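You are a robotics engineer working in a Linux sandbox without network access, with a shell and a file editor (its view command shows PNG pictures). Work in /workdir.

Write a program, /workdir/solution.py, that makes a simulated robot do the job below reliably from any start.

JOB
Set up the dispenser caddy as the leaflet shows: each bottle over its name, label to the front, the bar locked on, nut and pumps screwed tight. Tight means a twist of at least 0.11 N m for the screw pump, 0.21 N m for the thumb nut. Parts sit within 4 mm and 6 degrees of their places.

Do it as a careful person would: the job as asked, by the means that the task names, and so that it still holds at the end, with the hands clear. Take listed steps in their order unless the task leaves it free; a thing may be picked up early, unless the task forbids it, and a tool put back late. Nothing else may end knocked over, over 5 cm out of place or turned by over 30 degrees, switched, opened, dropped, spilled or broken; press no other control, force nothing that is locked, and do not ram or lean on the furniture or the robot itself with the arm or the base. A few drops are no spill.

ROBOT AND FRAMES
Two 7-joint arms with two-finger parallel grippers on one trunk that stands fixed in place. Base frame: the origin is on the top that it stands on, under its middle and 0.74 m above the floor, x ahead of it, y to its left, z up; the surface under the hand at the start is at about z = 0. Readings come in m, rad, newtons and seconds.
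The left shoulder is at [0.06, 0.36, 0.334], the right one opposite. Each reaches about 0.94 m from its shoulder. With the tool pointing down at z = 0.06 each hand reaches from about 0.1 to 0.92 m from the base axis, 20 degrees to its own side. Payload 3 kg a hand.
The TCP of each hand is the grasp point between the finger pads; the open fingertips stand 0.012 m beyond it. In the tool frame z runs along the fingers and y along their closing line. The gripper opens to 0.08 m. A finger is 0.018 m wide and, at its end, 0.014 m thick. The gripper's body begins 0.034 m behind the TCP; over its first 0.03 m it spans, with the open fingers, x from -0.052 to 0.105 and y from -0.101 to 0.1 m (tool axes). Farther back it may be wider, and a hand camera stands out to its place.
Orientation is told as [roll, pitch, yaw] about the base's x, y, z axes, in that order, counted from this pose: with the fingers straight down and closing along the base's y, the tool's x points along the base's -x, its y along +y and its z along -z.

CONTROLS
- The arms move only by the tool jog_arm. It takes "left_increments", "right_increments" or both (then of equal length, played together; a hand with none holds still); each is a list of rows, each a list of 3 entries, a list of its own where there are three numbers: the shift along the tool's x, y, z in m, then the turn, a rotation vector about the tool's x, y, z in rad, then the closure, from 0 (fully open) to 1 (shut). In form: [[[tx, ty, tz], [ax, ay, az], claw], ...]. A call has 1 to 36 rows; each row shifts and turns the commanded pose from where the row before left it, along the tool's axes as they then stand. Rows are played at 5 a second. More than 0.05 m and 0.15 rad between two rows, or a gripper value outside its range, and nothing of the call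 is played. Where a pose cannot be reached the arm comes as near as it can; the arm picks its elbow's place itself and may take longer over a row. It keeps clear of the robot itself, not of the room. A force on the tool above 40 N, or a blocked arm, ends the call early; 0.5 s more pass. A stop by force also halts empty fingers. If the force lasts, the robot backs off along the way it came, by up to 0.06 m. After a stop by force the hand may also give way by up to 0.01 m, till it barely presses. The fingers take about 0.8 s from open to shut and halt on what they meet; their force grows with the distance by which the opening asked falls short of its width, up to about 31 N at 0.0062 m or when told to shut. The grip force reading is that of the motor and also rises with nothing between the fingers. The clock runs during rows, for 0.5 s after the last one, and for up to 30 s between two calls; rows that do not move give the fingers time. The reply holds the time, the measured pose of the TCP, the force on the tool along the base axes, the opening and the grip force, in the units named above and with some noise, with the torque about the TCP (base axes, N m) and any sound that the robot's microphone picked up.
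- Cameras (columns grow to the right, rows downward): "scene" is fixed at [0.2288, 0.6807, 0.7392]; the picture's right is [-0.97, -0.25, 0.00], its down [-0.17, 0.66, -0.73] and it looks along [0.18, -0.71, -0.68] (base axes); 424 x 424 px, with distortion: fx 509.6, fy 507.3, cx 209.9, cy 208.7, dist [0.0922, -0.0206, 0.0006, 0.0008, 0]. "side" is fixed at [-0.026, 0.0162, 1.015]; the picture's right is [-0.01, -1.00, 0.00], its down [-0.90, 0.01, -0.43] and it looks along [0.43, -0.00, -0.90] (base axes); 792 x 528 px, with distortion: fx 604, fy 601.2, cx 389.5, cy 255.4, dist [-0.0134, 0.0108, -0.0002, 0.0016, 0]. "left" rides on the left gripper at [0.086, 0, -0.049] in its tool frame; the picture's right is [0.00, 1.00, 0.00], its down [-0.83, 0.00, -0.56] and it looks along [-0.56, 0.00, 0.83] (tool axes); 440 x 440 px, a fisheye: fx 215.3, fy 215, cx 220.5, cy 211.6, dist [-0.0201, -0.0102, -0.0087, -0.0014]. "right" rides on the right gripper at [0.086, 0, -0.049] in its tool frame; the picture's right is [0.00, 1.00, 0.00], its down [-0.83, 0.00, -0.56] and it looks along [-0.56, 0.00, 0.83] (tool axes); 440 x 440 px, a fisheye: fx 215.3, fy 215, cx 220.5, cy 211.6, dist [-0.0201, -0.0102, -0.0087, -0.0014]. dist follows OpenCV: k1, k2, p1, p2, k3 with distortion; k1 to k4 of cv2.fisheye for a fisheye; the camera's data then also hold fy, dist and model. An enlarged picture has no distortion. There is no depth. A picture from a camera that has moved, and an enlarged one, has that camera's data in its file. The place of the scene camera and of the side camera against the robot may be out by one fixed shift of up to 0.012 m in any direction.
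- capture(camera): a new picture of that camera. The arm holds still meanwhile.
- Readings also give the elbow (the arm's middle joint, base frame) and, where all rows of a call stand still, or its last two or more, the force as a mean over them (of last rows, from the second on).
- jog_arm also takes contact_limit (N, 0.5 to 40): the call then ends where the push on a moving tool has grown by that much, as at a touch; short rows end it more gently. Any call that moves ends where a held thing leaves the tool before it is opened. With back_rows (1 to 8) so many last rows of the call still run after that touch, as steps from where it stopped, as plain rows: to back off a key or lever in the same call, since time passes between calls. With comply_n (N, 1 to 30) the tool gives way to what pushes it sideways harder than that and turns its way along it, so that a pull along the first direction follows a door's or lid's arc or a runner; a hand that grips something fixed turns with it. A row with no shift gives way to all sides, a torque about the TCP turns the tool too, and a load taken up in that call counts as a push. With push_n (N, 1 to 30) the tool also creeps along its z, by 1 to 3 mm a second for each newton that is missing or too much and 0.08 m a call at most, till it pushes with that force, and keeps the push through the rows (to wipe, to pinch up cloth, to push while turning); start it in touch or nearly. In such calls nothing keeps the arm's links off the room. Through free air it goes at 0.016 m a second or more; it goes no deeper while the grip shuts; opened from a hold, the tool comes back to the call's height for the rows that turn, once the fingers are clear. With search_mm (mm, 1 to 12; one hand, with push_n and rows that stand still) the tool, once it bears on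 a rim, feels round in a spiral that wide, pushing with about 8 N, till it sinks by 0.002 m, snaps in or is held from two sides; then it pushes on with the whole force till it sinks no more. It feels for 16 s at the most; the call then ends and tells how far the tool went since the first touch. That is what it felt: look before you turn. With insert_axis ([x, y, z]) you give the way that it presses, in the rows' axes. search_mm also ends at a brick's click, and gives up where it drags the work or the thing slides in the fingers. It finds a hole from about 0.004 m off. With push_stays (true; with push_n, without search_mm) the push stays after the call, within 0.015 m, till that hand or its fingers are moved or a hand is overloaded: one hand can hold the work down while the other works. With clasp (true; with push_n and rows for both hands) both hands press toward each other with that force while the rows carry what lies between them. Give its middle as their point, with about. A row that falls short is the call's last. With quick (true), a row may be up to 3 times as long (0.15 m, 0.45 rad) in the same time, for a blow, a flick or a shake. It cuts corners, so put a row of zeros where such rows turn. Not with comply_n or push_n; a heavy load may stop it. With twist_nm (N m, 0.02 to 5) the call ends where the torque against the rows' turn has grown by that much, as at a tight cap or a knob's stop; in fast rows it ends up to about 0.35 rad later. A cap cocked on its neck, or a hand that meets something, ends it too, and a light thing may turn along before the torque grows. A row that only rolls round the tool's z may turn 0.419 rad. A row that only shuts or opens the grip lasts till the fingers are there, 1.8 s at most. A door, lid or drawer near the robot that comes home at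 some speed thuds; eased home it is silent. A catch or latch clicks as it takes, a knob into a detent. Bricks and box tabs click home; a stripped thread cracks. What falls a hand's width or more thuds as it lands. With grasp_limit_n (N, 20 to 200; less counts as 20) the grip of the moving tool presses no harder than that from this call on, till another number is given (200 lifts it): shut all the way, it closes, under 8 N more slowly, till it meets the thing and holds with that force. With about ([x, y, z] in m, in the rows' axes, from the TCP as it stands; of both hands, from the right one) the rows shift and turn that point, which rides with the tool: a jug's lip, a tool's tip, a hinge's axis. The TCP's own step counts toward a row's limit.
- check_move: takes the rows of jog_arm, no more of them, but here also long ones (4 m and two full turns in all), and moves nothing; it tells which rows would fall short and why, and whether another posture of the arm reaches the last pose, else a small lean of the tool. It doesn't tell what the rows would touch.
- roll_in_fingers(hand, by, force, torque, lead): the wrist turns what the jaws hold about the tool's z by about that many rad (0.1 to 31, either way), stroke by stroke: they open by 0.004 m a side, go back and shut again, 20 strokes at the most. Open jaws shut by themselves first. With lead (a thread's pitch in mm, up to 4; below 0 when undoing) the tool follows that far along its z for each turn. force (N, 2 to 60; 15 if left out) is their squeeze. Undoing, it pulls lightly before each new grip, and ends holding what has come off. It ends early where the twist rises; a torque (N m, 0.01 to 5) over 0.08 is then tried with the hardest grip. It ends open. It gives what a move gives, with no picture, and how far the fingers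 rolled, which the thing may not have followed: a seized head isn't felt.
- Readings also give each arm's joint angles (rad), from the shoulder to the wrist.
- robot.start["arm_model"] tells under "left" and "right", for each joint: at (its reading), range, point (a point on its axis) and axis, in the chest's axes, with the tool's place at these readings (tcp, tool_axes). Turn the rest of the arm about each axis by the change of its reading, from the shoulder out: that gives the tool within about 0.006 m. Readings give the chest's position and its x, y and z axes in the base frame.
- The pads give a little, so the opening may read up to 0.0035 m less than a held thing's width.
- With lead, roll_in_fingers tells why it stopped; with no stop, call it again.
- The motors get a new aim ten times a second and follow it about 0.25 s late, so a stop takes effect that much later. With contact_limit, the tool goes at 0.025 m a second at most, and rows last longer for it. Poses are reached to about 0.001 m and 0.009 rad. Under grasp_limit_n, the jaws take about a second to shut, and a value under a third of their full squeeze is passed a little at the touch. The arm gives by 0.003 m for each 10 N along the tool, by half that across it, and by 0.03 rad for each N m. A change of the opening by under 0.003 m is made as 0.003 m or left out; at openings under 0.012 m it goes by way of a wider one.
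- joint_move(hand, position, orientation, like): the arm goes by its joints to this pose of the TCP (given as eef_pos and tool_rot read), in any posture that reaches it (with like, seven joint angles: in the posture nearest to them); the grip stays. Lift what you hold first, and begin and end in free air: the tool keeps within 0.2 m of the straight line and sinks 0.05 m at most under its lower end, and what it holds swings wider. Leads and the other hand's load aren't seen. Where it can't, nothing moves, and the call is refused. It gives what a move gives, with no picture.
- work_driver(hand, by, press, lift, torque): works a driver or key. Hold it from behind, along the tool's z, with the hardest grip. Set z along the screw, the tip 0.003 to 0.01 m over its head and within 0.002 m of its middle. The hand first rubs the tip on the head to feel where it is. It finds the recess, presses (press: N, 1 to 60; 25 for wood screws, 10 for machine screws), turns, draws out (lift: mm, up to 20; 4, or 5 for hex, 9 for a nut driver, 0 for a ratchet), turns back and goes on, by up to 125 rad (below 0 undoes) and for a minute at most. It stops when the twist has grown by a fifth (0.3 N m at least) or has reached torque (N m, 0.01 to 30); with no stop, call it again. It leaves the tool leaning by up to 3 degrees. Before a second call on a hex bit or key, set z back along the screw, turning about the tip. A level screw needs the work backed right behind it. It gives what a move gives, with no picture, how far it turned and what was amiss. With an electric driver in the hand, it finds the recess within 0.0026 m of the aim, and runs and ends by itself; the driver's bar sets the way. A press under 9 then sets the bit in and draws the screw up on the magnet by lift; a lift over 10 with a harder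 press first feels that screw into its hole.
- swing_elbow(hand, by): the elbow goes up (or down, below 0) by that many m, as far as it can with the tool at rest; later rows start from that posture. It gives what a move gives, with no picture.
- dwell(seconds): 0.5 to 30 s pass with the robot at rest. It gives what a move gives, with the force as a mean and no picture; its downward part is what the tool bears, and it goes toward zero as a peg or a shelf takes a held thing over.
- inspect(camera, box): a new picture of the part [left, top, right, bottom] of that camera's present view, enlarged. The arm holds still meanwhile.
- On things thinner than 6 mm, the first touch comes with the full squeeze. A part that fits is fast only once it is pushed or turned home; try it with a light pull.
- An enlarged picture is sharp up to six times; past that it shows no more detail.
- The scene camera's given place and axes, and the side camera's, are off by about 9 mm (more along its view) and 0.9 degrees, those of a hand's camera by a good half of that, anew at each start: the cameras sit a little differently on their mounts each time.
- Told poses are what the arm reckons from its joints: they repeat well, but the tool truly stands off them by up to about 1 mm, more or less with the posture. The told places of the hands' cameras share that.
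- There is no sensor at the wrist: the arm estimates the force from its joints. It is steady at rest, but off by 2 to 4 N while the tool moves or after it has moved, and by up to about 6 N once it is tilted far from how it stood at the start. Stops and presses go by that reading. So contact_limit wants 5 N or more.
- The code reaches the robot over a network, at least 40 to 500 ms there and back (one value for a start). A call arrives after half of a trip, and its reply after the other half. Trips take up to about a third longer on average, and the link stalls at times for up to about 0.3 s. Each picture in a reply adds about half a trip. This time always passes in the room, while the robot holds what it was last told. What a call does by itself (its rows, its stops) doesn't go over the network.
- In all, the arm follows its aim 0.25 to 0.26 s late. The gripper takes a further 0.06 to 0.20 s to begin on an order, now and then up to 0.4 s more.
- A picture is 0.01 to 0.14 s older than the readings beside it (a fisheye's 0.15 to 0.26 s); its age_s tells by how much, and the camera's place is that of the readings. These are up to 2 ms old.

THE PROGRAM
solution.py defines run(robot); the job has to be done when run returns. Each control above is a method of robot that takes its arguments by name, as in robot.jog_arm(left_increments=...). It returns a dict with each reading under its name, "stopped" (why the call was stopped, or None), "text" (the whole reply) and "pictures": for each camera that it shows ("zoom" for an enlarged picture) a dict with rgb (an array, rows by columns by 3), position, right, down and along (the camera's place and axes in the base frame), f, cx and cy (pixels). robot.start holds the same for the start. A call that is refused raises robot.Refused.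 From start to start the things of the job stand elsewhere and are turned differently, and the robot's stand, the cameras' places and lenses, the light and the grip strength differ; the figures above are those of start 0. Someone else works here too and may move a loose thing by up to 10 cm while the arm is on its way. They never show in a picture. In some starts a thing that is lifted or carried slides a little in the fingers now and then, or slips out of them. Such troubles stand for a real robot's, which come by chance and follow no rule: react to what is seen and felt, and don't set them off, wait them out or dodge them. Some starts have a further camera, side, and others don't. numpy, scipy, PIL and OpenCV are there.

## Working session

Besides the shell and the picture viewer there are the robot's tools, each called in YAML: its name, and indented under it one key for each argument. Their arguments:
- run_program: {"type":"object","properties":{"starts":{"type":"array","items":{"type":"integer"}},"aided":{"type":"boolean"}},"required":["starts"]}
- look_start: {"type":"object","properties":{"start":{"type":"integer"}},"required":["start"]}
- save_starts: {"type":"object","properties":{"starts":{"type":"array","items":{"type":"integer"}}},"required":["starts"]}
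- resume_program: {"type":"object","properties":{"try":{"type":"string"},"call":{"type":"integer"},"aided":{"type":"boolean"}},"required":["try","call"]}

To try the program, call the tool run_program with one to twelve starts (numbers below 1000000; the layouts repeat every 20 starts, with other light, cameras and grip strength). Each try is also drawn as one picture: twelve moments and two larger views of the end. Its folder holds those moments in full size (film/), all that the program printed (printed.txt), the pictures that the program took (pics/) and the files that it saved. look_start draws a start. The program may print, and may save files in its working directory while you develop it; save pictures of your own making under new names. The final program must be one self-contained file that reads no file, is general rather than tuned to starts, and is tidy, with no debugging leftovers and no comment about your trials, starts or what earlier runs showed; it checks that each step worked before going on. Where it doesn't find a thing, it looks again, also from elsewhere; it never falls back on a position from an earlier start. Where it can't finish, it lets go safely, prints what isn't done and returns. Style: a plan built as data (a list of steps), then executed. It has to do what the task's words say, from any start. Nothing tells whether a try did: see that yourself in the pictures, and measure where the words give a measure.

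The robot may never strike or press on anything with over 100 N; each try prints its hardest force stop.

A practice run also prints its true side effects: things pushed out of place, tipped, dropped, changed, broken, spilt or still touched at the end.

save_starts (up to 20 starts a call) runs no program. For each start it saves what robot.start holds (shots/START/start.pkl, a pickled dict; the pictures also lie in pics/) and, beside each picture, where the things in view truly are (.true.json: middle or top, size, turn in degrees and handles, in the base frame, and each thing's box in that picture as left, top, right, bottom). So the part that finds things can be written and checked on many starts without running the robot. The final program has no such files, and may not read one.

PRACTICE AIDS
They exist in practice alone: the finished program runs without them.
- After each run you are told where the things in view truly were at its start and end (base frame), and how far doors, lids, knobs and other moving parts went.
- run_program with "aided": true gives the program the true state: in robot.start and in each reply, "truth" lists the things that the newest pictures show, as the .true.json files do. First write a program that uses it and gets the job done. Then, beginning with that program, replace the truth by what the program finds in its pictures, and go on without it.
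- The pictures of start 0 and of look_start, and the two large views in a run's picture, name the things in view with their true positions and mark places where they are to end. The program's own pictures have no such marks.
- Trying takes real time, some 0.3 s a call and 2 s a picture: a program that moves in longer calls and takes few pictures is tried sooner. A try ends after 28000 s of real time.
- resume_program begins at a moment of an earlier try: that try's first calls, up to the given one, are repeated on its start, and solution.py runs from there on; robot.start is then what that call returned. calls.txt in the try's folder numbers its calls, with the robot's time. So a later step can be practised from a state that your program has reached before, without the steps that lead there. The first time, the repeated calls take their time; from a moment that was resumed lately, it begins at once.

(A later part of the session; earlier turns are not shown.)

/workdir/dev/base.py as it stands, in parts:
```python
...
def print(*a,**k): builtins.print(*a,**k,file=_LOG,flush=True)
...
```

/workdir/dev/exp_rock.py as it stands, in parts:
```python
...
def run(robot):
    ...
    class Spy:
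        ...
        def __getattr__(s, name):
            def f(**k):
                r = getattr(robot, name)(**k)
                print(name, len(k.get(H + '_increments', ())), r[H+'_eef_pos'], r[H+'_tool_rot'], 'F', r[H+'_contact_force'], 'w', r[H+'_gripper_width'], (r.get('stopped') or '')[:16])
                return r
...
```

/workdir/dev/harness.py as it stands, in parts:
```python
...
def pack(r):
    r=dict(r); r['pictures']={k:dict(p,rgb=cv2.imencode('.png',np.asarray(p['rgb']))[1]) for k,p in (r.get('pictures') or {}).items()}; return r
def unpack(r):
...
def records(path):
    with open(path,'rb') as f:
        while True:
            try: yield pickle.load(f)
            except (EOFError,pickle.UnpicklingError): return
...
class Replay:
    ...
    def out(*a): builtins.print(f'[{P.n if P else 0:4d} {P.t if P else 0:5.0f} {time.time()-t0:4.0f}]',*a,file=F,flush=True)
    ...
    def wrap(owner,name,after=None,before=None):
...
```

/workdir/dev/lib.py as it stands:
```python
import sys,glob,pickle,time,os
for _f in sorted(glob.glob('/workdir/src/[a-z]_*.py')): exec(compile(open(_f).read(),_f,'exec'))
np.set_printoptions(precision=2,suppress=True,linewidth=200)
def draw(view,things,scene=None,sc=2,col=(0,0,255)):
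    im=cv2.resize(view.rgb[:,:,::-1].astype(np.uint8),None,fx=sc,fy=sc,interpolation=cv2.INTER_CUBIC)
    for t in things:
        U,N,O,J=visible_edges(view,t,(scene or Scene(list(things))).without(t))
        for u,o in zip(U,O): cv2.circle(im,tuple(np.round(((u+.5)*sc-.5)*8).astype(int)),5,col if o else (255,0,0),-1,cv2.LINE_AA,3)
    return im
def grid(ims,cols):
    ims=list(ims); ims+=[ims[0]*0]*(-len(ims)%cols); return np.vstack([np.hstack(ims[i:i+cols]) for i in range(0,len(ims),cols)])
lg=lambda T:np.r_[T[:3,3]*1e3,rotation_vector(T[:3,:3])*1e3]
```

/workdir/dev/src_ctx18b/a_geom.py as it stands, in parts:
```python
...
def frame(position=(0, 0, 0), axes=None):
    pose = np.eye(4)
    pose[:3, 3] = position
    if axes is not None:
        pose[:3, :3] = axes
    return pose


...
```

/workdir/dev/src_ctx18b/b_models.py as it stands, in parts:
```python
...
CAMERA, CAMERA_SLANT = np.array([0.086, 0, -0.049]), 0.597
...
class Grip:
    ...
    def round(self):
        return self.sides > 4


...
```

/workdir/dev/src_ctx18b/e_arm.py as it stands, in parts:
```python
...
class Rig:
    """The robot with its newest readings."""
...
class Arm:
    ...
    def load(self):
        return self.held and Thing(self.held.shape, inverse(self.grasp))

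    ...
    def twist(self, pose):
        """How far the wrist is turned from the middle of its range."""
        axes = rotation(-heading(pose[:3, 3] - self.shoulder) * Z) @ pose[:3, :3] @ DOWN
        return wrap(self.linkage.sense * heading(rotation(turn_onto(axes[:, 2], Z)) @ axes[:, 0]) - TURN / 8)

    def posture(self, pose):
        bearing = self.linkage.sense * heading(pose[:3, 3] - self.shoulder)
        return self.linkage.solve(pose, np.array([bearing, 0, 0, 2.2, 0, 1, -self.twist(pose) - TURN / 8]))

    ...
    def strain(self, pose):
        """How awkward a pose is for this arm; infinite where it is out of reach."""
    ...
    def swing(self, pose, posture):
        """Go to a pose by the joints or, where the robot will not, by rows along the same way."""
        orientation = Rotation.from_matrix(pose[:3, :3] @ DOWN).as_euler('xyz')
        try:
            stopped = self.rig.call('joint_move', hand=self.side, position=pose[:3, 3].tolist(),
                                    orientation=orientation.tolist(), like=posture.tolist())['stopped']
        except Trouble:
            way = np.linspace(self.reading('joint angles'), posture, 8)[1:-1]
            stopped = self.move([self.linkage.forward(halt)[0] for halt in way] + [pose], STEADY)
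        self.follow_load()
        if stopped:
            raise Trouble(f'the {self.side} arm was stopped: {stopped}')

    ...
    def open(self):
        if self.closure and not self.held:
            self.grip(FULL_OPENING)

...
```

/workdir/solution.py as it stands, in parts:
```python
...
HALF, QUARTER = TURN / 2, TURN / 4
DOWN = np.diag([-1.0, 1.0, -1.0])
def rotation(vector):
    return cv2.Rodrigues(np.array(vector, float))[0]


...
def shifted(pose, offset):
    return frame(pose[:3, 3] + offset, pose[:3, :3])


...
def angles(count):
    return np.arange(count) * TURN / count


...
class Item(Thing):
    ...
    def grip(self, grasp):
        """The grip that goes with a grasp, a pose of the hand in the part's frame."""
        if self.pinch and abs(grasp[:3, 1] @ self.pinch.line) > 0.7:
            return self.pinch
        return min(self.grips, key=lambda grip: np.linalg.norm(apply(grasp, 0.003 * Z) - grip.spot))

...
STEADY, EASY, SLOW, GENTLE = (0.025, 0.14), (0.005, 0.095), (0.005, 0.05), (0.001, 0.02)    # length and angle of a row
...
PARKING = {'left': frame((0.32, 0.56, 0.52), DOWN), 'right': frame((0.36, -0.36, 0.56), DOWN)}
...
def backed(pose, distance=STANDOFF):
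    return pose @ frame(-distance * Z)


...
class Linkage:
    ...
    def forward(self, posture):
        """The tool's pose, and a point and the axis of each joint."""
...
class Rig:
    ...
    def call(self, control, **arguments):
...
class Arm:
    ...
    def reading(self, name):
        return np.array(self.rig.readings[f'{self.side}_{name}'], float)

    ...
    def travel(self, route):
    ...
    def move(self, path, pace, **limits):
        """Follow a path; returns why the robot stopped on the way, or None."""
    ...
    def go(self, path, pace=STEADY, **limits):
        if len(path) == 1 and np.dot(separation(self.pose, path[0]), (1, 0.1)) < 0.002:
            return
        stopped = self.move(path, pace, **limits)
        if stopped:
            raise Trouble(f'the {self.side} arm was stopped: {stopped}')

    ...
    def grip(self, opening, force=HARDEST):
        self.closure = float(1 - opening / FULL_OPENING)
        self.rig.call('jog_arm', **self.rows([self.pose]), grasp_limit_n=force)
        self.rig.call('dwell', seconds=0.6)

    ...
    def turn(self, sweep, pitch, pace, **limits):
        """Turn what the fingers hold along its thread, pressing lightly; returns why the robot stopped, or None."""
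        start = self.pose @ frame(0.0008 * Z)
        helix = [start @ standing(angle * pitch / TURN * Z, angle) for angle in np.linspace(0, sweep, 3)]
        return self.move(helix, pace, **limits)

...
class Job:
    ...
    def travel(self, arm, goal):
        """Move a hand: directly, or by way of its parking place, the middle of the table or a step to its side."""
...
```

```bash
cd /workdir/dev && cat > t25.py <<'E'
from lib import *
import json
s=pickle.load(open('/workdir/shots/9/start.pkl','rb'))
class R: start=s
rig=Rig(R)
def tool(path):
    j=json.load(open(path)); C=np.array([j['right'],j['down'],j['along']]).T
    Ct=np.array([[0,1,0],[-.8271,0,-.5621],[-.5621,0,.8271]]).T
    A=Rotation.from_matrix(C@Ct.T).as_matrix(); return frame(np.array(j['position'])-A@CAMERA,A)
if __name__=='__main__':
  arm=rig.arms['right']
  for p in sorted(glob.glob('../runs/083_start249/pics/*_right.json'),key=lambda p:int(p.split('/')[-1].split('_')[0])):
    n=int(p.split('/')[-1].split('_')[0])
    if 1120<n<1300:
        T=tool(p); print(n,(T[:3,3]*1e3).round(0),'twist',round(arm.twist(T),2),'strain',round(arm.strain(T),2),arm.posture(T))
E
OMP_NUM_THREADS=1 python3 t25.py
```

```text
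1126 [313. -27. 219.] twist -1.32 strain 0.24 [ 0.92 -0.27  0.02  2.75 -0.21  0.5   0.72]
1131 [416. -47. 219.] twist 0.85 strain 0.28 [ 0.67 -0.04 -0.    2.43  0.28  0.79 -1.89]
1139 [370.  -1. 200.] twist 1.1 strain 0.2 [ 0.86 -0.01  0.    2.47 -0.    0.69 -1.88]
1152 [371.  -3. 197.] twist -2.06 strain 0.27 [ 0.86 -0.01  0.    2.47 -0.01  0.68  1.29]
1161 [371.  -2. 198.] twist 1.07 strain 0.2 [ 0.85 -0.01 -0.    2.47  0.    0.68 -1.86]
1173 [372.  -3. 195.] twist -2.07 strain 0.27 [ 0.85 -0.   -0.    2.47  0.    0.67  1.28]
1182 [371.  -2. 198.] twist 1.08 strain 0.2 [ 0.86 -0.01  0.    2.47 -0.    0.68 -1.87]
1195 [372.  -2. 194.] twist -2.07 strain 0.27 [ 0.85  0.   -0.    2.47  0.    0.67  1.28]
1204 [371.  -2. 196.] twist 1.06 strain 0.2 [ 0.85 -0.   -0.    2.47  0.01  0.68 -1.85]
1217 [372.  -2. 193.] twist -2.08 strain 0.29 [0.85 0.   0.   2.47 0.   0.67 1.29]
1244 [ 400. -380.  360.] twist -0.72 strain 0.72 [-0.05 -0.33  0.    2.3  -0.02  1.66 -0.04]
1247 [ 399. -120.  360.] twist -1.4 strain 0.74 [ 0.5  -0.15 -0.    2.13  0.23  1.6   0.45]
1252 [ 418. -289.  199.] twist 1.77 strain 0.25 [ 0.16 -0.23 -0.01  2.68  0.14  0.87 -2.69]
1257 [ 413. -185.  199.] twist -2.21 strain 0.51 [ 0.49 -0.24  0.02  2.73 -0.32  0.65  1.73]
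1266 [ 378. -260.  183.] twist -0.82 strain 0.3 [ 0.3  -0.24 -0.    2.73  0.01  0.92  0.03]
1277 [344. -66. 243.] twist -1.99 strain 0.34 [ 0.73 -0.23 -0.01  2.56  0.3   0.95  0.93]
1281 [344. -66. 154.] twist -2.01 strain 0.35 [ 0.74 -0.03 -0.    2.62  0.39  0.69  0.85]
1297 [ 367. -125.  218.] twist 0.52 strain 0.25 [ 0.62 -0.32 -0.02  2.75  0.3   0.68 -1.6 ]
```

```bash
cd /workdir && cat > dev/exp_posture.py <<'E'

def run(robot):
    np.set_printoptions(precision=3, suppress=True, linewidth=200)
    H = 'right'
    class Spy:
        Refused = robot.Refused
        start = robot.start
        def __getattr__(s, name):
            def f(**k):
                r = getattr(robot, name)(**k)
                if name != 'check_move' and (k.get('hand') == H or H + '_increments' in k):
                    print(name, r['t'], r[H+'_eef_pos'], 'q', r[H+'_joint angles'], 'like', np.round(k.get('like', 0), 2), (r.get('stopped') or '')[:16])
                return r
            return f
    rig = Rig(Spy())
    arm, left = rig.arms[H], rig.arms['left']
    left.go([shifted(left.pose, 0.1 * Z)]); left.travel([left.pose, PARKING['left'], PARKING['left']])
    spot = np.array([0.371, -0.002, 0.197])
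    yaw = min(angles(360), key=lambda y: abs(arm.twist(frame(spot, rotation(y * Z) @ DOWN)) - 1.07))
    ready = frame(spot, rotation(yaw * Z) @ DOWN)
    arm.travel([arm.pose, shifted(ready, 0.12 * Z), ready])
    for i in range(5):
        arm.grip(0.04)
        hand = backed(ready, -0.07)
        arm.move([backed(hand, 0.065), backed(hand, 0.01), hand], SLOW, contact_limit=12)
        arm.turn(HALF, 0.003, STEADY)
        arm.go([backed(arm.pose, 0.014)], SLOW)
        arm.go([backed(arm.pose, 0.056)], SLOW, contact_limit=12)
        q, p = arm.reading('joint angles'), arm.posture(arm.pose)
        way = np.array([arm.linkage.forward(x)[0][:3, 3] for x in np.linspace(q, p, 9)])
        print('stray', ((way - way[0]) * 1000).round().tolist())
        arm.travel([arm.pose, ready, ready])
E
cat dev/final_v6.py dev/exp_posture.py > solution.py
```

```text
(no output)
```

run_program:
  starts: [249]

```text
start 249: the program ran to its end; ended at 125 s after 46 calls; force stops 0; side effects: none; picture: runs/084_start249/film.png
truly, at the start (base frame, m): dispenser caddy middle [0.37, -0.022, 0.059], turned -118.0 degrees; shampoo bottle middle [0.315, 0.293, 0.056], turned -78.0 degrees; conditioner bottle middle [0.181, 0.167, 0.056], turned -40.0 degrees; body wash bottle middle [0.271, 0.195, 0.056], turned -110.0 degrees; locking bar middle [0.171, -0.071, 0.015], turned -61.0 degrees; screw pump middle [0.351, -0.266, 0.076], turned -75.0 degrees; screw pump middle [0.376, -0.326, 0.076], turned -67.0 degrees; screw pump middle [0.402, -0.386, 0.076], turned -59.0 degrees; thumb nut middle [0.161, -0.229, 0.011], turned -112.0 degrees; leaflet middle [0.601, 0.023, 0.133], turned -92.0 degrees; pump stand middle [0.385, -0.323, 0.047],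 turned -67.0 degrees
truly, at the end (base frame, m): dispenser caddy middle [0.37, -0.022, 0.059], turned -118.0 degrees; shampoo bottle middle [0.315, 0.293, 0.056], turned -78.0 degrees; conditioner bottle middle [0.181, 0.167, 0.056], turned -40.0 degrees; body wash bottle middle [0.271, 0.195, 0.056], turned -110.0 degrees; locking bar middle [0.171, -0.071, 0.015], turned -61.0 degrees; screw pump middle [0.351, -0.266, 0.076], turned -75.0 degrees; screw pump middle [0.376, -0.326, 0.076], turned -67.0 degrees; screw pump middle [0.402, -0.386, 0.076], turned -59.0 degrees; thumb nut middle [0.161, -0.229, 0.011], turned -112.0 degrees; leaflet middle [0.601, 0.023, 0.133], turned -92.0 degrees; bar rest middle [0.174, -0.076, 0.006], turned -61.0 degrees; pump stand middle [0.385, -0.323, 0.047], turned -67.0 degrees
, 0.1946] q [1.979, -0.005, -1.124, 2.47, -0.016, 0.674, 1.304] like 0 
stray [[0.0, 0.0, 0.0], [0.0, 0.0, 0.0], [0.0, 0.0, 0.0], [0.0, 0.0, 0.0], [-0.0, 0.0, 0.0], [-0.0, 0.0, 0.0], [-0.0, 0.0, 0.0], [-0.0, 0.0, 0.0], [-0.0, 0.0, -0.0]]
joint_move 74.0 [0.3711, -0.0021, 0.1944] q [1.979, -0.005, -1.124, 2.47, -0.016, 0.674, 1.304] like [ 0.86 -0.    0.    2.47 -0.01  0.67  1.3 ] 
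joint_move 79.0 [0.3704, -0.0025, 0.1968] q [1.808, -0.014, -0.955, 2.471, -0.019, 0.675, -1.833] like [ 0.86 -0.01  0.    2.47 -0.    0.68 -1.85] 
jog_arm 79.8 [0.3704, -0.0025, 0.1967] q [1.808, -0.014, -0.955, 2.471, -0.019, 0.675, -1.833] like 0 
jog_arm 84.6 [0.3715, -0.0018, 0.1276] q [1.696, 0.237, -0.803, 2.473, 0.347, 0.531, -2.103] like 0 
jog_arm 90.2 [0.3712, -0.0018, 0.1244] q [2.199, 0.648, -1.274, 2.412, 0.958, 0.778, 0.634] like 0 
jog_arm 91.4 [0.3711, -0.0021, 0.1378] q [2.239, 0.628, -1.328, 2.416, 0.92, 0.798, 0.651] like 0 
jog_arm 94.4 [0.3713, -0.0015, 0.1948] q [2.416, 0.602, -1.56, 2.41, 0.799, 0.906, 0.721] like 0 
stray [[0.0, 0.0, 0.0], [-2.0, -23.0, -45.0], [-10.0, -38.0, -75.0], [-19.0, -42.0, -91.0], [-26.0, -38.0, -94.0], [-27.0, -29.0, -84.0], [-22.0, -18.0, -63.0], [-13.0, -8.0, -34.0], [-0.0, -0.0, -0.0]]
joint_move 98.0 [0.3711, -0.0022, 0.1943] q [0.976, 0.0, -0.12, 2.468, -0.003, 0.675, 1.29] like [ 0.86  0.    0.    2.47 -0.    0.68  1.29] 
joint_move 103.0 [0.3713, -0.0023, 0.1972] q [0.908, -0.007, -0.052, 2.468, -0.002, 0.681, -1.847] like [ 0.86 -0.01  0.    2.47 -0.    0.68 -1.85] 
jog_arm 103.7 [0.3713, -0.0022, 0.1972] q [0.908, -0.007, -0.052, 2.468, -0.002, 0.681, -1.845] like 0 
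jog_arm 108.7 [0.3706, -0.0015, 0.1271] q [0.895, 0.159, -0.038, 2.487, 0.01, 0.496, -1.861] like 0 
jog_arm 114.3 [0.3711, -0.0016, 0.1239] q [1.182, 0.176, -0.311, 2.487, 0.108, 0.487, 1.213] like 0 
jog_arm 115.5 [0.3707, -0.0018, 0.138] q [1.185, 0.138, -0.318, 2.489, 0.08, 0.522, 1.23] like 0 
jog_arm 118.5 [0.3708, -0.0022, 0.1939] q [1.178, -0.002, -0.323, 2.471, -0.005, 0.67, 1.29] like 0 
stray [[0.0, 0.0, 0.0], [-0.0, 0.0, -0.0], [-0.0, 0.0, -0.0], [-0.0, 0.0, -0.0], [-0.0, 0.0, -0.0], [-0.0, 0.0, -0.0], [-0.0, 0.0, -0.0], [-1.0, 0.0, -0.0], [-1.0, 0.0, -1.0]]
joint_move 120.0 [0.3709, -0.0021, 0.1938] q [1.178, 0.0, -0.323, 2.471, -0.005, 0.668, 1.29] like [ 0.86 -0.    0.    2.47 -0.01  0.67  1.29] 
joint_move 125.0 [0.3707, -0.0023, 0.1967] q [1.086, -0.005, -0.23, 2.466, -0.002, 0.686, -1.845] like [ 0.86 -0.01  0.    2.47 -0.    0.68 -1.85]
```

```bash
cd /workdir && cp dev/final_v6.py solution.py && cut -c1-190 runs/084_start249/printed.txt | head -36
```

```text
joint_move 7.3 [0.4846, -0.2016, 0.3076] q [0.347, -0.251, 0.009, 2.414, 0.003, 0.983, -1.0] like [ 0.36 -0.26  0.    2.42 -0.    0.98 -1.  ] 
joint_move 9.4 [0.371, -0.0014, 0.3169] q [0.827, -0.199, 0.03, 2.337, 0.0, 1.005, -1.847] like [ 0.86 -0.2   0.    2.34 -0.    1.01 -1.85] 
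jog_arm 11.0 [0.3698, -0.0023, 0.1971] q [0.819, -0.01, 0.038, 2.473, 0.005, 0.675, -1.857] like 0 
jog_arm 12.2 [0.3699, -0.0024, 0.1969] q [0.817, -0.007, 0.038, 2.468, 0.012, 0.684, -1.864] like 0 
jog_arm 17.2 [0.3717, -0.0018, 0.1273] q [0.808, 0.159, 0.045, 2.492, -0.019, 0.483, -1.836] like 0 
jog_arm 22.8 [0.3719, -0.0018, 0.1236] q [1.168, 0.178, -0.298, 2.485, 0.105, 0.487, 1.225] like 0 
jog_arm 23.9 [0.3721, -0.0017, 0.1386] q [1.169, 0.136, -0.305, 2.487, 0.077, 0.524, 1.239] like 0 
jog_arm 26.9 [0.3715, -0.0025, 0.1945] q [1.162, -0.002, -0.309, 2.47, -0.005, 0.672, 1.299] like 0 
stray [[0.0, 0.0, 0.0], [-0.0, 0.0, -0.0], [-0.0, 0.0, -0.0], [-0.0, 0.0, -0.0], [-0.0, 0.0, -0.0], [-0.0, 0.0, -0.0], [-1.0, 0.0, -0.0], [-1.0, 0.0, -0.0], [-1.0, 0.0, -0.0]]
joint_move 28.4 [0.3715, -0.0024, 0.1944] q [1.164, -0.002, -0.309, 2.47, -0.005, 0.672, 1.299] like [ 0.85 -0.    0.    2.47 -0.    0.67  1.3 ] 
joint_move 33.4 [0.371, -0.0016, 0.1966] q [1.073, -0.003, -0.216, 2.464, -0.002, 0.684, -1.85] like [ 0.86 -0.01  0.    2.47 -0.    0.68 -1.85] 
jog_arm 34.2 [0.371, -0.0016, 0.1966] q [1.073, -0.003, -0.216, 2.464, -0.002, 0.684, -1.848] like 0 
jog_arm 39.2 [0.3716, -0.0018, 0.1275] q [1.052, 0.161, -0.188, 2.489, 0.068, 0.492, -1.899] like 0 
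jog_arm 44.8 [0.3712, -0.0018, 0.1244] q [1.464, 0.201, -0.579, 2.487, 0.236, 0.494, 1.124] like 0 
jog_arm 46.0 [0.371, -0.0023, 0.1383] q [1.475, 0.159, -0.6, 2.489, 0.182, 0.524, 1.159] like 0 
jog_arm 49.0 [0.3708, -0.0028, 0.1944] q [1.478, -0.005, -0.625, 2.475, -0.002, 0.667, 1.292] like 0 
stray [[0.0, 0.0, 0.0], [-0.0, 0.0, 0.0], [-0.0, 0.0, 0.0], [-0.0, 0.0, 0.0], [-0.0, 0.0, 0.0], [-0.0, 0.0, 0.0], [-0.0, 0.0, 0.0], [-0.0, 0.0, 0.0], [-0.0, 0.0, 0.0]]
joint_move 50.9 [0.3708, -0.0027, 0.1944] q [1.478, -0.005, -0.625, 2.475, -0.002, 0.667, 1.29] like [ 0.85 -0.   -0.    2.48  0.    0.67  1.29] 
joint_move 55.9 [0.3708, -0.0021, 0.1965] q [1.354, -0.007, -0.499, 2.468, -0.003, 0.681, -1.85] like [ 0.86 -0.01  0.    2.47 -0.    0.68 -1.85] 
jog_arm 56.6 [0.3708, -0.002, 0.1966] q [1.354, -0.007, -0.499, 2.468, -0.003, 0.681, -1.848] like 0 
jog_arm 61.4 [0.3716, -0.0024, 0.1269] q [1.316, 0.178, -0.442, 2.485, 0.159, 0.501, -1.967] like 0 
jog_arm 67.0 [0.3713, -0.0024, 0.1243] q [1.826, 0.288, -0.916, 2.471, 0.445, 0.536, 0.981] like 0 
jog_arm 68.2 [0.3716, -0.0021, 0.1384] q [1.866, 0.243, -0.97, 2.475, 0.372, 0.557, 1.026] like 0 
jog_arm 71.2 [0.3711, -0.0022, 0.1946] q [1.979, -0.005, -1.124, 2.47, -0.016, 0.674, 1.304] like 0 
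stray [[0.0, 0.0, 0.0], [0.0, 0.0, 0.0], [0.0, 0.0, 0.0], [0.0, 0.0, 0.0], [-0.0, 0.0, 0.0], [-0.0, 0.0, 0.0], [-0.0, 0.0, 0.0], [-0.0, 0.0, 0.0], [-0.0, 0.0, -0.0]]
joint_move 74.0 [0.3711, -0.0021, 0.1944] q [1.979, -0.005, -1.124, 2.47, -0.016, 0.674, 1.304] like [ 0.86 -0.    0.    2.47 -0.01  0.67  1.3 ] 
joint_move 79.0 [0.3704, -0.0025, 0.1968] q [1.808, -0.014, -0.955, 2.471, -0.019, 0.675, -1.833] like [ 0.86 -0.01  0.    2.47 -0.    0.68 -1.85] 
jog_arm 79.8 [0.3704, -0.0025, 0.1967] q [1.808, -0.014, -0.955, 2.471, -0.019, 0.675, -1.833] like 0 
jog_arm 84.6 [0.3715, -0.0018, 0.1276] q [1.696, 0.237, -0.803, 2.473, 0.347, 0.531, -2.103] like 0 
jog_arm 90.2 [0.3712, -0.0018, 0.1244] q [2.199, 0.648, -1.274, 2.412, 0.958, 0.778, 0.634] like 0 
jog_arm 91.4 [0.3711, -0.0021, 0.1378] q [2.239, 0.628, -1.328, 2.416, 0.92, 0.798, 0.651] like 0 
jog_arm 94.4 [0.3713, -0.0015, 0.1948] q [2.416, 0.602, -1.56, 2.41, 0.799, 0.906, 0.721] like 0 
stray [[0.0, 0.0, 0.0], [-2.0, -23.0, -45.0], [-10.0, -38.0, -75.0], [-19.0, -42.0, -91.0], [-26.0, -38.0, -94.0], [-27.0, -29.0, -84.0], [-22.0, -18.0, -63.0], [-13.0, -8.0, -34.0], [-0.0, 
joint_move 98.0 [0.3711, -0.0022, 0.1943] q [0.976, 0.0, -0.12, 2.468, -0.003, 0.675, 1.29] like [ 0.86  0.    0.    2.47 -0.    0.68  1.29] 
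joint_move 103.0 [0.3713, -0.0023, 0.1972] q [0.908, -0.007, -0.052, 2.468, -0.002, 0.681, -1.847] like [ 0.86 -0.01  0.    2.47 -0.    0.68 -1.85] 
jog_arm 103.7 [0.3713, -0.0022, 0.1972] q [0.908, -0.007, -0.052, 2.468, -0.002, 0.681, -1.845] like 0 
```

```bash
cd /workdir && cat > dev/exp_posture.py <<'E'

def run(robot):
    np.set_printoptions(precision=2, suppress=True, linewidth=200)
    H = 'right'
    class Spy:
        Refused = robot.Refused
        start = robot.start
        def __getattr__(s, name):
            def f(**k):
                r = getattr(robot, name)(**k)
                if name in ('joint_move', 'swing_elbow') and k.get('hand') == H:
                    print(name[:5], r['t'], r[H+'_eef_pos'], 'q', np.array(r[H+'_joint angles']), (r.get('stopped') or '')[:16], [l for l in r['text'].split('\n') if 'elbow' in l and not l.startswith(('left_', 'right_'))])
                return r
            return f
    rig = Rig(Spy())
    arm, left = rig.arms[H], rig.arms['left']
    left.go([shifted(left.pose, 0.1 * Z)]); left.travel([left.pose, PARKING['left'], PARKING['left']])
    def stray():
        q, p = arm.reading('joint angles'), arm.posture(arm.pose)
        way = np.array([arm.linkage.forward(x)[0][:3, 3] for x in np.linspace(q, p, 9)])
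        print('   q', q, 'nominal', p, 'stray', round(1000 * np.linalg.norm(way - way[0], axis=1).max()))
    for spot, n in (((0.371, -0.002, 0.197), 6), ((0.33, -0.04, 0.21), 4), ((0.42, 0.03, 0.21), 4)):
        print('spot', spot)
        yaw = min(angles(360), key=lambda y: abs(arm.twist(frame(spot, rotation(y * Z) @ DOWN)) - 1.07))
        ready = frame(spot, rotation(yaw * Z) @ DOWN)
        arm.travel([arm.pose, shifted(ready, 0.12 * Z), ready])
        for i in range(n):
            arm.go([backed(ready, -0.065)])
            arm.turn(HALF, 0.003, STEADY)
            arm.go([backed(arm.pose, 0.066)])
            stray()
            if abs(arm.reading('joint angles')[2]) > 0.5:
                try: rig.call('swing_elbow', hand=H, by=0.2)
                except Trouble as t: print(t)
                stray()
            arm.travel([arm.pose, ready, ready])
E
cat dev/final_v6.py dev/exp_posture.py > solution.py
```

```text
(no output)
```

run_program:
  starts: [249]

```text
start 249: the program ran to its end; ended at 225 s after 81 calls; force stops 0; side effects: none; picture: runs/085_start249/film.png
truly, at the start (base frame, m): dispenser caddy middle [0.37, -0.022, 0.059], turned -118.0 degrees; shampoo bottle middle [0.315, 0.293, 0.056], turned -78.0 degrees; conditioner bottle middle [0.181, 0.167, 0.056], turned -40.0 degrees; body wash bottle middle [0.271, 0.195, 0.056], turned -110.0 degrees; locking bar middle [0.171, -0.071, 0.015], turned -61.0 degrees; screw pump middle [0.351, -0.266, 0.076], turned -75.0 degrees; screw pump middle [0.376, -0.326, 0.076], turned -67.0 degrees; screw pump middle [0.402, -0.386, 0.076], turned -59.0 degrees; thumb nut middle [0.161, -0.229, 0.011], turned -112.0 degrees; leaflet middle [0.601, 0.023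, 0.133], turned -92.0 degrees; pump stand middle [0.385, -0.323, 0.047], turned -67.0 degrees
truly, at the end (base frame, m): dispenser caddy middle [0.344, 0.042, 0.059], turned -119.0 degrees; shampoo bottle middle [0.315, 0.293, 0.056], turned -78.0 degrees; conditioner bottle middle [0.181, 0.167, 0.056], turned -40.0 degrees; body wash bottle middle [0.271, 0.195, 0.056], turned -110.0 degrees; locking bar middle [0.171, -0.071, 0.015], turned -61.0 degrees; screw pump middle [0.351, -0.266, 0.076], turned -75.0 degrees; screw pump middle [0.376, -0.326, 0.076], turned -67.0 degrees; screw pump middle [0.402, -0.386, 0.076], turned -59.0 degrees; thumb nut middle [0.161, -0.229, 0.011], turned -112.0 degrees; leaflet middle [0.601, 0.023, 0.133], turned -92.0 degrees; bar rest middle [0.174, -0.076, 0.006], turned -61.0 degrees; pump stand middle [0.385, -0.323, 0.047], turned -67.0 degrees
9]  []
   q [ 1.64 -0.   -0.79  2.47 -0.01  0.68  1.29] nominal [ 0.85 -0.    0.    2.47 -0.    0.67  1.29] stray 0
joint 101.3 [0.3718, -0.0022, 0.1951] q [ 1.64 -0.   -0.79  2.47 -0.01  0.68  1.29]  []
joint 106.3 [0.3711, -0.0022, 0.1967] q [ 1.49 -0.01 -0.64  2.47 -0.01  0.68 -1.85]  []
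spot (0.33, -0.04, 0.21)
joint 108.2 [0.3711, -0.0022, 0.1967] q [ 1.49 -0.01 -0.64  2.47 -0.01  0.68 -1.84]  []
joint 110.0 [0.3299, -0.0406, 0.3302] q [ 0.87 -0.39  0.    2.48  0.    1.05 -1.85]  []
   q [ 0.77 -0.19  0.11  2.64  0.03  0.68  1.27] nominal [ 0.87 -0.19  0.    2.64 -0.    0.68  1.3 ] stray 1
joint 124.6 [0.3293, -0.0397, 0.21] q [ 0.91 -0.19 -0.04  2.64 -0.01  0.69 -1.84]  []
   q [ 0.81 -0.18  0.06  2.64  0.02  0.69  1.26] nominal [ 0.87 -0.18 -0.    2.64  0.01  0.69  1.28] stray 0
joint 137.6 [0.33, -0.04, 0.2095] q [ 0.87 -0.19  0.    2.64  0.    0.69 -1.85]  []
   q [ 0.77 -0.19  0.1   2.64  0.02  0.69  1.27] nominal [ 0.87 -0.19  0.    2.64 -0.01  0.69  1.29] stray 1
joint 150.6 [0.3298, -0.0401, 0.2102] q [ 0.91 -0.19 -0.04  2.63 -0.01  0.7  -1.84]  []
   q [ 0.81 -0.18  0.07  2.64  0.01  0.68  1.28] nominal [ 0.87 -0.18  0.    2.64 -0.01  0.68  1.3 ] stray 1
joint 163.6 [0.3298, -0.04, 0.2096] q [ 0.87 -0.19 -0.    2.63 -0.    0.69 -1.85]  []
spot (0.42, 0.03, 0.21)
joint 165.2 [0.4203, 0.0298, 0.3301] q [ 0.84 -0.04 -0.02  2.13  0.    1.06 -1.87]  []
   q [ 1.24  0.13 -0.42  2.27  0.07  0.75  1.23] nominal [ 0.83  0.12 -0.    2.27 -0.01  0.75  1.28] stray 2
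joint 176.4 [0.4207, 0.0295, 0.2079] q [ 0.82  0.12  0.01  2.27 -0.01  0.75  1.28]  []
joint 181.4 [0.4199, 0.0301, 0.2094] q [ 0.7   0.12  0.13  2.27 -0.02  0.76 -1.85]  []
   q [ 1.21  0.13 -0.39  2.27  0.07  0.76  1.23] nominal [ 0.83  0.12 -0.    2.27 -0.    0.75  1.28] stray 1
joint 190.9 [0.4204, 0.03, 0.2091] q [ 0.83  0.12 -0.01  2.27 -0.    0.76  1.28]  []
joint 195.9 [0.4201, 0.0297, 0.2096] q [ 0.71  0.12  0.11  2.27 -0.02  0.76 -1.85]  []
   q [ 1.21  0.13 -0.38  2.26  0.07  0.76  1.24] nominal [ 0.83  0.12 -0.    2.26 -0.    0.76  1.29] stray 2
joint 205.4 [0.4199, 0.0301, 0.2093] q [ 0.81  0.12  0.02  2.26 -0.01  0.76  1.29]  []
joint 210.4 [0.4197, 0.0299, 0.2097] q [ 0.69  0.12  0.13  2.27 -0.03  0.76 -1.84]  []
   q [ 1.24  0.13 -0.42  2.26  0.09  0.76  1.21] nominal [0.82 0.12 0.   2.26 0.01 0.76 1.27] stray 2
joint 220.0 [0.4202, 0.0299, 0.2076] q [0.81 0.12 0.02 2.27 0.   0.76 1.27]  []
joint 225.0 [0.4201, 0.0303, 0.2099] q [ 0.68  0.12  0.14  2.26 -0.02  0.76 -1.85]  []
```

```bash
cd /workdir && cp dev/final_v6.py solution.py && cut -c1-230 runs/085_start249/printed.txt
```

```text
spot (0.371, -0.002, 0.197)
joint 8.0 [0.4843, -0.2019, 0.3075] q [ 0.34 -0.25  0.02  2.42  0.    0.98 -1.  ]  []
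joint 9.9 [0.371, -0.0018, 0.3174] q [ 0.82 -0.2   0.04  2.33  0.01  1.01 -1.86]  []
   q [ 1.14 -0.   -0.29  2.47 -0.01  0.68  1.29] nominal [ 0.86 -0.    0.    2.47 -0.    0.68  1.29] stray 0
joint 20.9 [0.3707, -0.0026, 0.1947] q [ 1.14 -0.   -0.29  2.47 -0.01  0.68  1.29]  []
joint 25.9 [0.3717, -0.0023, 0.1967] q [ 1.06 -0.01 -0.2   2.47 -0.    0.68 -1.85]  []
   q [ 1.38 -0.01 -0.53  2.48 -0.01  0.67  1.31] nominal [ 0.86 -0.    0.    2.48 -0.01  0.67  1.3 ] stray 1
swing 34.8 [0.3697, -0.0018, 0.1944] q [ 1.38 -0.01 -0.53  2.47 -0.01  0.67  1.31]  []
   q [ 1.38 -0.01 -0.53  2.47 -0.01  0.67  1.31] nominal [ 0.86 -0.    0.    2.47 -0.01  0.67  1.3 ] stray 1
joint 36.6 [0.3697, -0.0018, 0.1944] q [ 1.38 -0.01 -0.53  2.47 -0.01  0.67  1.31]  []
joint 41.6 [0.3708, -0.0022, 0.1967] q [ 1.27 -0.01 -0.41  2.47 -0.    0.68 -1.84]  []
   q [ 1.72 -0.   -0.86  2.47 -0.    0.68  1.29] nominal [ 0.86 -0.    0.    2.47 -0.    0.67  1.29] stray 1
swing 50.6 [0.371, -0.002, 0.1946] q [ 1.72 -0.   -0.86  2.47  0.    0.68  1.29]  []
   q [ 1.72 -0.   -0.86  2.47  0.    0.68  1.29] nominal [ 0.86 -0.   -0.    2.47  0.    0.68  1.28] stray 1
joint 53.0 [0.371, -0.002, 0.1946] q [ 1.72 -0.   -0.86  2.47  0.    0.68  1.29]  []
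joint 58.0 [0.3708, -0.0019, 0.1962] q [ 1.55 -0.01 -0.7   2.47 -0.01  0.68 -1.84]  []
   q [ 2.44  0.28 -1.57  2.46  0.44  0.73  0.96] nominal [ 0.85 -0.01 -0.    2.47  0.01  0.67  1.28] stray 51
swing 67.0 [0.3713, -0.002, 0.1952] q [ 2.44  0.21 -1.57  2.46  0.34  0.7   1.04]  []
   q [ 2.44  0.21 -1.57  2.46  0.34  0.7   1.04] nominal [ 0.85 -0.   -0.    2.47  0.01  0.67  1.28] stray 37
joint 70.4 [0.3711, -0.0016, 0.1944] q [ 1.1  -0.   -0.25  2.47  0.01  0.67  1.28]  []
joint 75.4 [0.371, -0.0019, 0.1972] q [ 1.02 -0.01 -0.17  2.46  0.    0.68 -1.85]  []
   q [ 1.33 -0.01 -0.48  2.47 -0.01  0.67  1.29] nominal [ 0.86 -0.    0.    2.47 -0.01  0.67  1.29] stray 1
joint 85.1 [0.371, -0.0024, 0.1947] q [ 1.33 -0.   -0.48  2.47 -0.01  0.67  1.29]  []
joint 90.1 [0.3707, -0.0018, 0.1965] q [ 1.23 -0.01 -0.37  2.47  0.    0.68 -1.85]  []
   q [ 1.64 -0.01 -0.79  2.47 -0.01  0.68  1.3 ] nominal [ 0.86 -0.    0.    2.47 -0.    0.67  1.29] stray 0
swing 99.0 [0.3718, -0.0022, 0.1951] q [ 1.64 -0.   -0.79  2.47 -0.01  0.68  1.29]  []
   q [ 1.64 -0.   -0.79  2.47 -0.01  0.68  1.29] nominal [ 0.85 -0.    0.    2.47 -0.    0.67  1.29] stray 0
joint 101.3 [0.3718, -0.0022, 0.1951] q [ 1.64 -0.   -0.79  2.47 -0.01  0.68  1.29]  []
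joint 106.3 [0.3711, -0.0022, 0.1967] q [ 1.49 -0.01 -0.64  2.47 -0.01  0.68 -1.85]  []
spot (0.33, -0.04, 0.21)
joint 108.2 [0.3711, -0.0022, 0.1967] q [ 1.49 -0.01 -0.64  2.47 -0.01  0.68 -1.84]  []
joint 110.0 [0.3299, -0.0406, 0.3302] q [ 0.87 -0.39  0.    2.48  0.    1.05 -1.85]  []
   q [ 0.77 -0.19  0.11  2.64  0.03  0.68  1.27] nominal [ 0.87 -0.19  0.    2.64 -0.    0.68  1.3 ] stray 1
joint 124.6 [0.3293, -0.0397, 0.21] q [ 0.91 -0.19 -0.04  2.64 -0.01  0.69 -1.84]  []
   q [ 0.81 -0.18  0.06  2.64  0.02  0.69  1.26] nominal [ 0.87 -0.18 -0.    2.64  0.01  0.69  1.28] stray 0
joint 137.6 [0.33, -0.04, 0.2095] q [ 0.87 -0.19  0.    2.64  0.    0.69 -1.85]  []
   q [ 0.77 -0.19  0.1   2.64  0.02  0.69  1.27] nominal [ 0.87 -0.19  0.    2.64 -0.01  0.69  1.29] stray 1
joint 150.6 [0.3298, -0.0401, 0.2102] q [ 0.91 -0.19 -0.04  2.63 -0.01  0.7  -1.84]  []
   q [ 0.81 -0.18  0.07  2.64  0.01  0.68  1.28] nominal [ 0.87 -0.18  0.    2.64 -0.01  0.68  1.3 ] stray 1
joint 163.6 [0.3298, -0.04, 0.2096] q [ 0.87 -0.19 -0.    2.63 -0.    0.69 -1.85]  []
spot (0.42, 0.03, 0.21)
joint 165.2 [0.4203, 0.0298, 0.3301] q [ 0.84 -0.04 -0.02  2.13  0.    1.06 -1.87]  []
   q [ 1.24  0.13 -0.42  2.27  0.07  0.75  1.23] nominal [ 0.83  0.12 -0.    2.27 -0.01  0.75  1.28] stray 2
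joint 176.4 [0.4207, 0.0295, 0.2079] q [ 0.82  0.12  0.01  2.27 -0.01  0.75  1.28]  []
joint 181.4 [0.4199, 0.0301, 0.2094] q [ 0.7   0.12  0.13  2.27 -0.02  0.76 -1.85]  []
   q [ 1.21  0.13 -0.39  2.27  0.07  0.76  1.23] nominal [ 0.83  0.12 -0.    2.27 -0.    0.75  1.28] stray 1
joint 190.9 [0.4204, 0.03, 0.2091] q [ 0.83  0.12 -0.01  2.27 -0.    0.76  1.28]  []
joint 195.9 [0.4201, 0.0297, 0.2096] q [ 0.71  0.12  0.11  2.27 -0.02  0.76 -1.85]  []
   q [ 1.21  0.13 -0.38  2.26  0.07  0.76  1.24] nominal [ 0.83  0.12 -0.    2.26 -0.    0.76  1.29] stray 2
joint 205.4 [0.4199, 0.0301, 0.2093] q [ 0.81  0.12  0.02  2.26 -0.01  0.76  1.29]  []
joint 210.4 [0.4197, 0.0299, 0.2097] q [ 0.69  0.12  0.13  2.27 -0.03  0.76 -1.84]  []
   q [ 1.24  0.13 -0.42  2.26  0.09  0.76  1.21] nominal [0.82 0.12 0.   2.26 0.01 0.76 1.27] stray 2
joint 220.0 [0.4202, 0.0299, 0.2076] q [0.81 0.12 0.02 2.27 0.   0.76 1.27]  []
joint 225.0 [0.4201, 0.0303, 0.2099] q [ 0.68  0.12  0.14  2.26 -0.02  0.76 -1.85]  []
```

```bash
cd /workdir/dev && cat > t26.py <<'E'
from lib import *
from harness import records
s=pickle.load(open('/workdir/shots/9/start.pkl','rb'))
class R: start=s
rig=Rig(R); tot=0
for p in sorted(glob.glob('../runs/*/calls.pkl')):
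    last={}; out=[]
    for i,(n,k,r) in enumerate(records(p)):
        if n=='joint_move' and 'refused' not in r and last:
            h=k['hand']; a=rig.arms[h]; q0=np.array(last[h+'_joint angles']); q1=np.array(r[h+'_joint angles']); like=np.array(k.get('like',q1)); tot+=1
            way=np.array([a.linkage.forward(x)[0][:3,3] for x in np.linspace(q0,q1,9)])
            spot=np.linalg.norm(np.subtract(last[h+'_eef_pos'],k['position']))<.004 and np.abs(wrap(np.subtract(last[h+'_tool_rot'],k['orientation']))).max()<.05
            if spot and np.abs(q0-like).max()>.5: out.append(f'{i} spot drift {np.abs(q0-like).max():.2f} stray {1e3*np.linalg.norm(way-way[0],axis=1).max():.0f} z {way[0,2]:.2f} q {q0} -> {q1}')
            elif np.abs(q1-like).max()>.5: out.append(f'{i} missed like by {np.abs(q1-like).max():.2f} {q1} {like}')
        last.update({x:y for x,y in r.items() if x!='pictures'})
    print(p,len(out)); print('\n'.join(out[:8]))
print(tot)
E
OMP_NUM_THREADS=1 python3 t26.py | cut -c1-170
```

```text
../runs/023_start13/calls.pkl 0

../runs/027_start13/calls.pkl 0

../runs/027_start3/calls.pkl 0

../runs/027_start9/calls.pkl 0

../runs/029_start10/calls.pkl 0

../runs/030_start19/calls.pkl 0

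../runs/031_start14/calls.pkl 0

../runs/034_start14/calls.pkl 0

../runs/035_start10/calls.pkl 0

../runs/045_start40/calls.pkl 0

../runs/046_start46/calls.pkl 3
476 spot drift 0.60 stray 1 z 0.20 q [ 1.36 -0.04 -0.6   2.51 -0.04  0.66  0.37] -> [ 1.   -0.04 -0.24  2.51 -0.01  0.66  0.35]
497 spot drift 0.58 stray 1 z 0.19 q [ 1.34 -0.04 -0.58  2.51 -0.03  0.66  0.37] -> [ 1.   -0.03 -0.24  2.51 -0.01  0.66  0.35]
518 spot drift 0.59 stray 1 z 0.19 q [ 1.34 -0.03 -0.59  2.51 -0.03  0.66  0.36] -> [ 1.   -0.03 -0.24  2.51 -0.01  0.66  0.35]
../runs/048_start36/calls.pkl 1
136 spot drift 1.43 stray 81 z 0.15 q [-1.62 -0.98  1.43  2.79  1.22  1.06 -1.22] -> [-0.39 -0.25 -0.01  2.9  -0.02  0.47 -0.39]
../runs/050_start79/calls.pkl 11
208 spot drift 0.68 stray 10 z 0.19 q [ 0.54  0.35  0.68  2.08 -0.3   0.81 -2.11] -> [ 1.14  0.28  0.05  2.08 -0.02  0.78 -2.31]
230 spot drift 0.66 stray 10 z 0.20 q [ 0.55  0.35  0.66  2.07 -0.3   0.81 -2.11] -> [ 1.13  0.28  0.05  2.08 -0.03  0.78 -2.3 ]
252 spot drift 0.67 stray 10 z 0.19 q [ 0.54  0.35  0.68  2.07 -0.3   0.81 -2.11] -> [ 1.14  0.28  0.05  2.08 -0.02  0.78 -2.3 ]
274 spot drift 0.67 stray 11 z 0.19 q [ 0.54  0.35  0.67  2.07 -0.29  0.81 -2.11] -> [ 1.13  0.28  0.05  2.08 -0.02  0.79 -2.3 ]
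296 spot drift 0.67 stray 10 z 0.19 q [ 0.54  0.36  0.67  2.06 -0.3   0.82 -2.11] -> [ 1.13  0.29  0.06  2.07 -0.01  0.79 -2.31]
318 spot drift 0.66 stray 10 z 0.19 q [ 0.55  0.35  0.66  2.07 -0.3   0.81 -2.12] -> [ 1.13  0.28  0.06  2.08 -0.03  0.78 -2.3 ]
340 spot drift 0.67 stray 11 z 0.19 q [ 0.54  0.36  0.67  2.07 -0.3   0.81 -2.11] -> [ 1.13  0.29  0.05  2.08 -0.02  0.78 -2.31]
362 spot drift 0.67 stray 11 z 0.19 q [ 0.54  0.36  0.67  2.07 -0.31  0.81 -2.1 ] -> [ 1.13  0.29  0.05  2.08 -0.03  0.78 -2.29]
../runs/054_start120/calls.pkl 0

../runs/055_start111/calls.pkl 0

../runs/058_start166/calls.pkl 0

../runs/059_start166/calls.pkl 11
268 spot drift 0.66 stray 11 z 0.19 q [ 0.28  0.36  0.66  2.06 -0.3   0.82 -2.16] -> [ 0.91  0.28  0.01  2.07 -0.    0.79 -2.36]
288 spot drift 0.65 stray 11 z 0.19 q [ 0.29  0.35  0.65  2.07 -0.29  0.81 -2.16] -> [ 0.92  0.28  0.    2.08 -0.    0.78 -2.35]
309 spot drift 0.65 stray 12 z 0.19 q [ 0.29  0.36  0.65  2.06 -0.29  0.82 -2.15] -> [ 0.92  0.29  0.    2.07  0.    0.79 -2.36]
329 spot drift 0.65 stray 11 z 0.19 q [ 0.29  0.35  0.65  2.07 -0.3   0.81 -2.15] -> [ 0.91  0.28  0.01  2.08 -0.    0.78 -2.35]
350 spot drift 0.66 stray 10 z 0.19 q [ 0.29  0.36  0.66  2.07 -0.29  0.81 -2.17] -> [ 0.9   0.28  0.02  2.08 -0.01  0.77 -2.37]
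369 spot drift 0.66 stray 11 z 0.19 q [ 0.29  0.36  0.66  2.07 -0.31  0.81 -2.15] -> [ 0.91  0.29  0.01  2.07 -0.01  0.78 -2.36]
390 spot drift 0.67 stray 12 z 0.19 q [ 0.27  0.36  0.67  2.07 -0.31  0.8  -2.15] -> [ 0.91  0.29  0.01  2.08  0.    0.77 -2.36]
411 spot drift 0.66 stray 12 z 0.19 q [ 0.29  0.36  0.66  2.07 -0.31  0.81 -2.15] -> [ 0.92  0.29  0.    2.07  0.    0.78 -2.36]
1186
```

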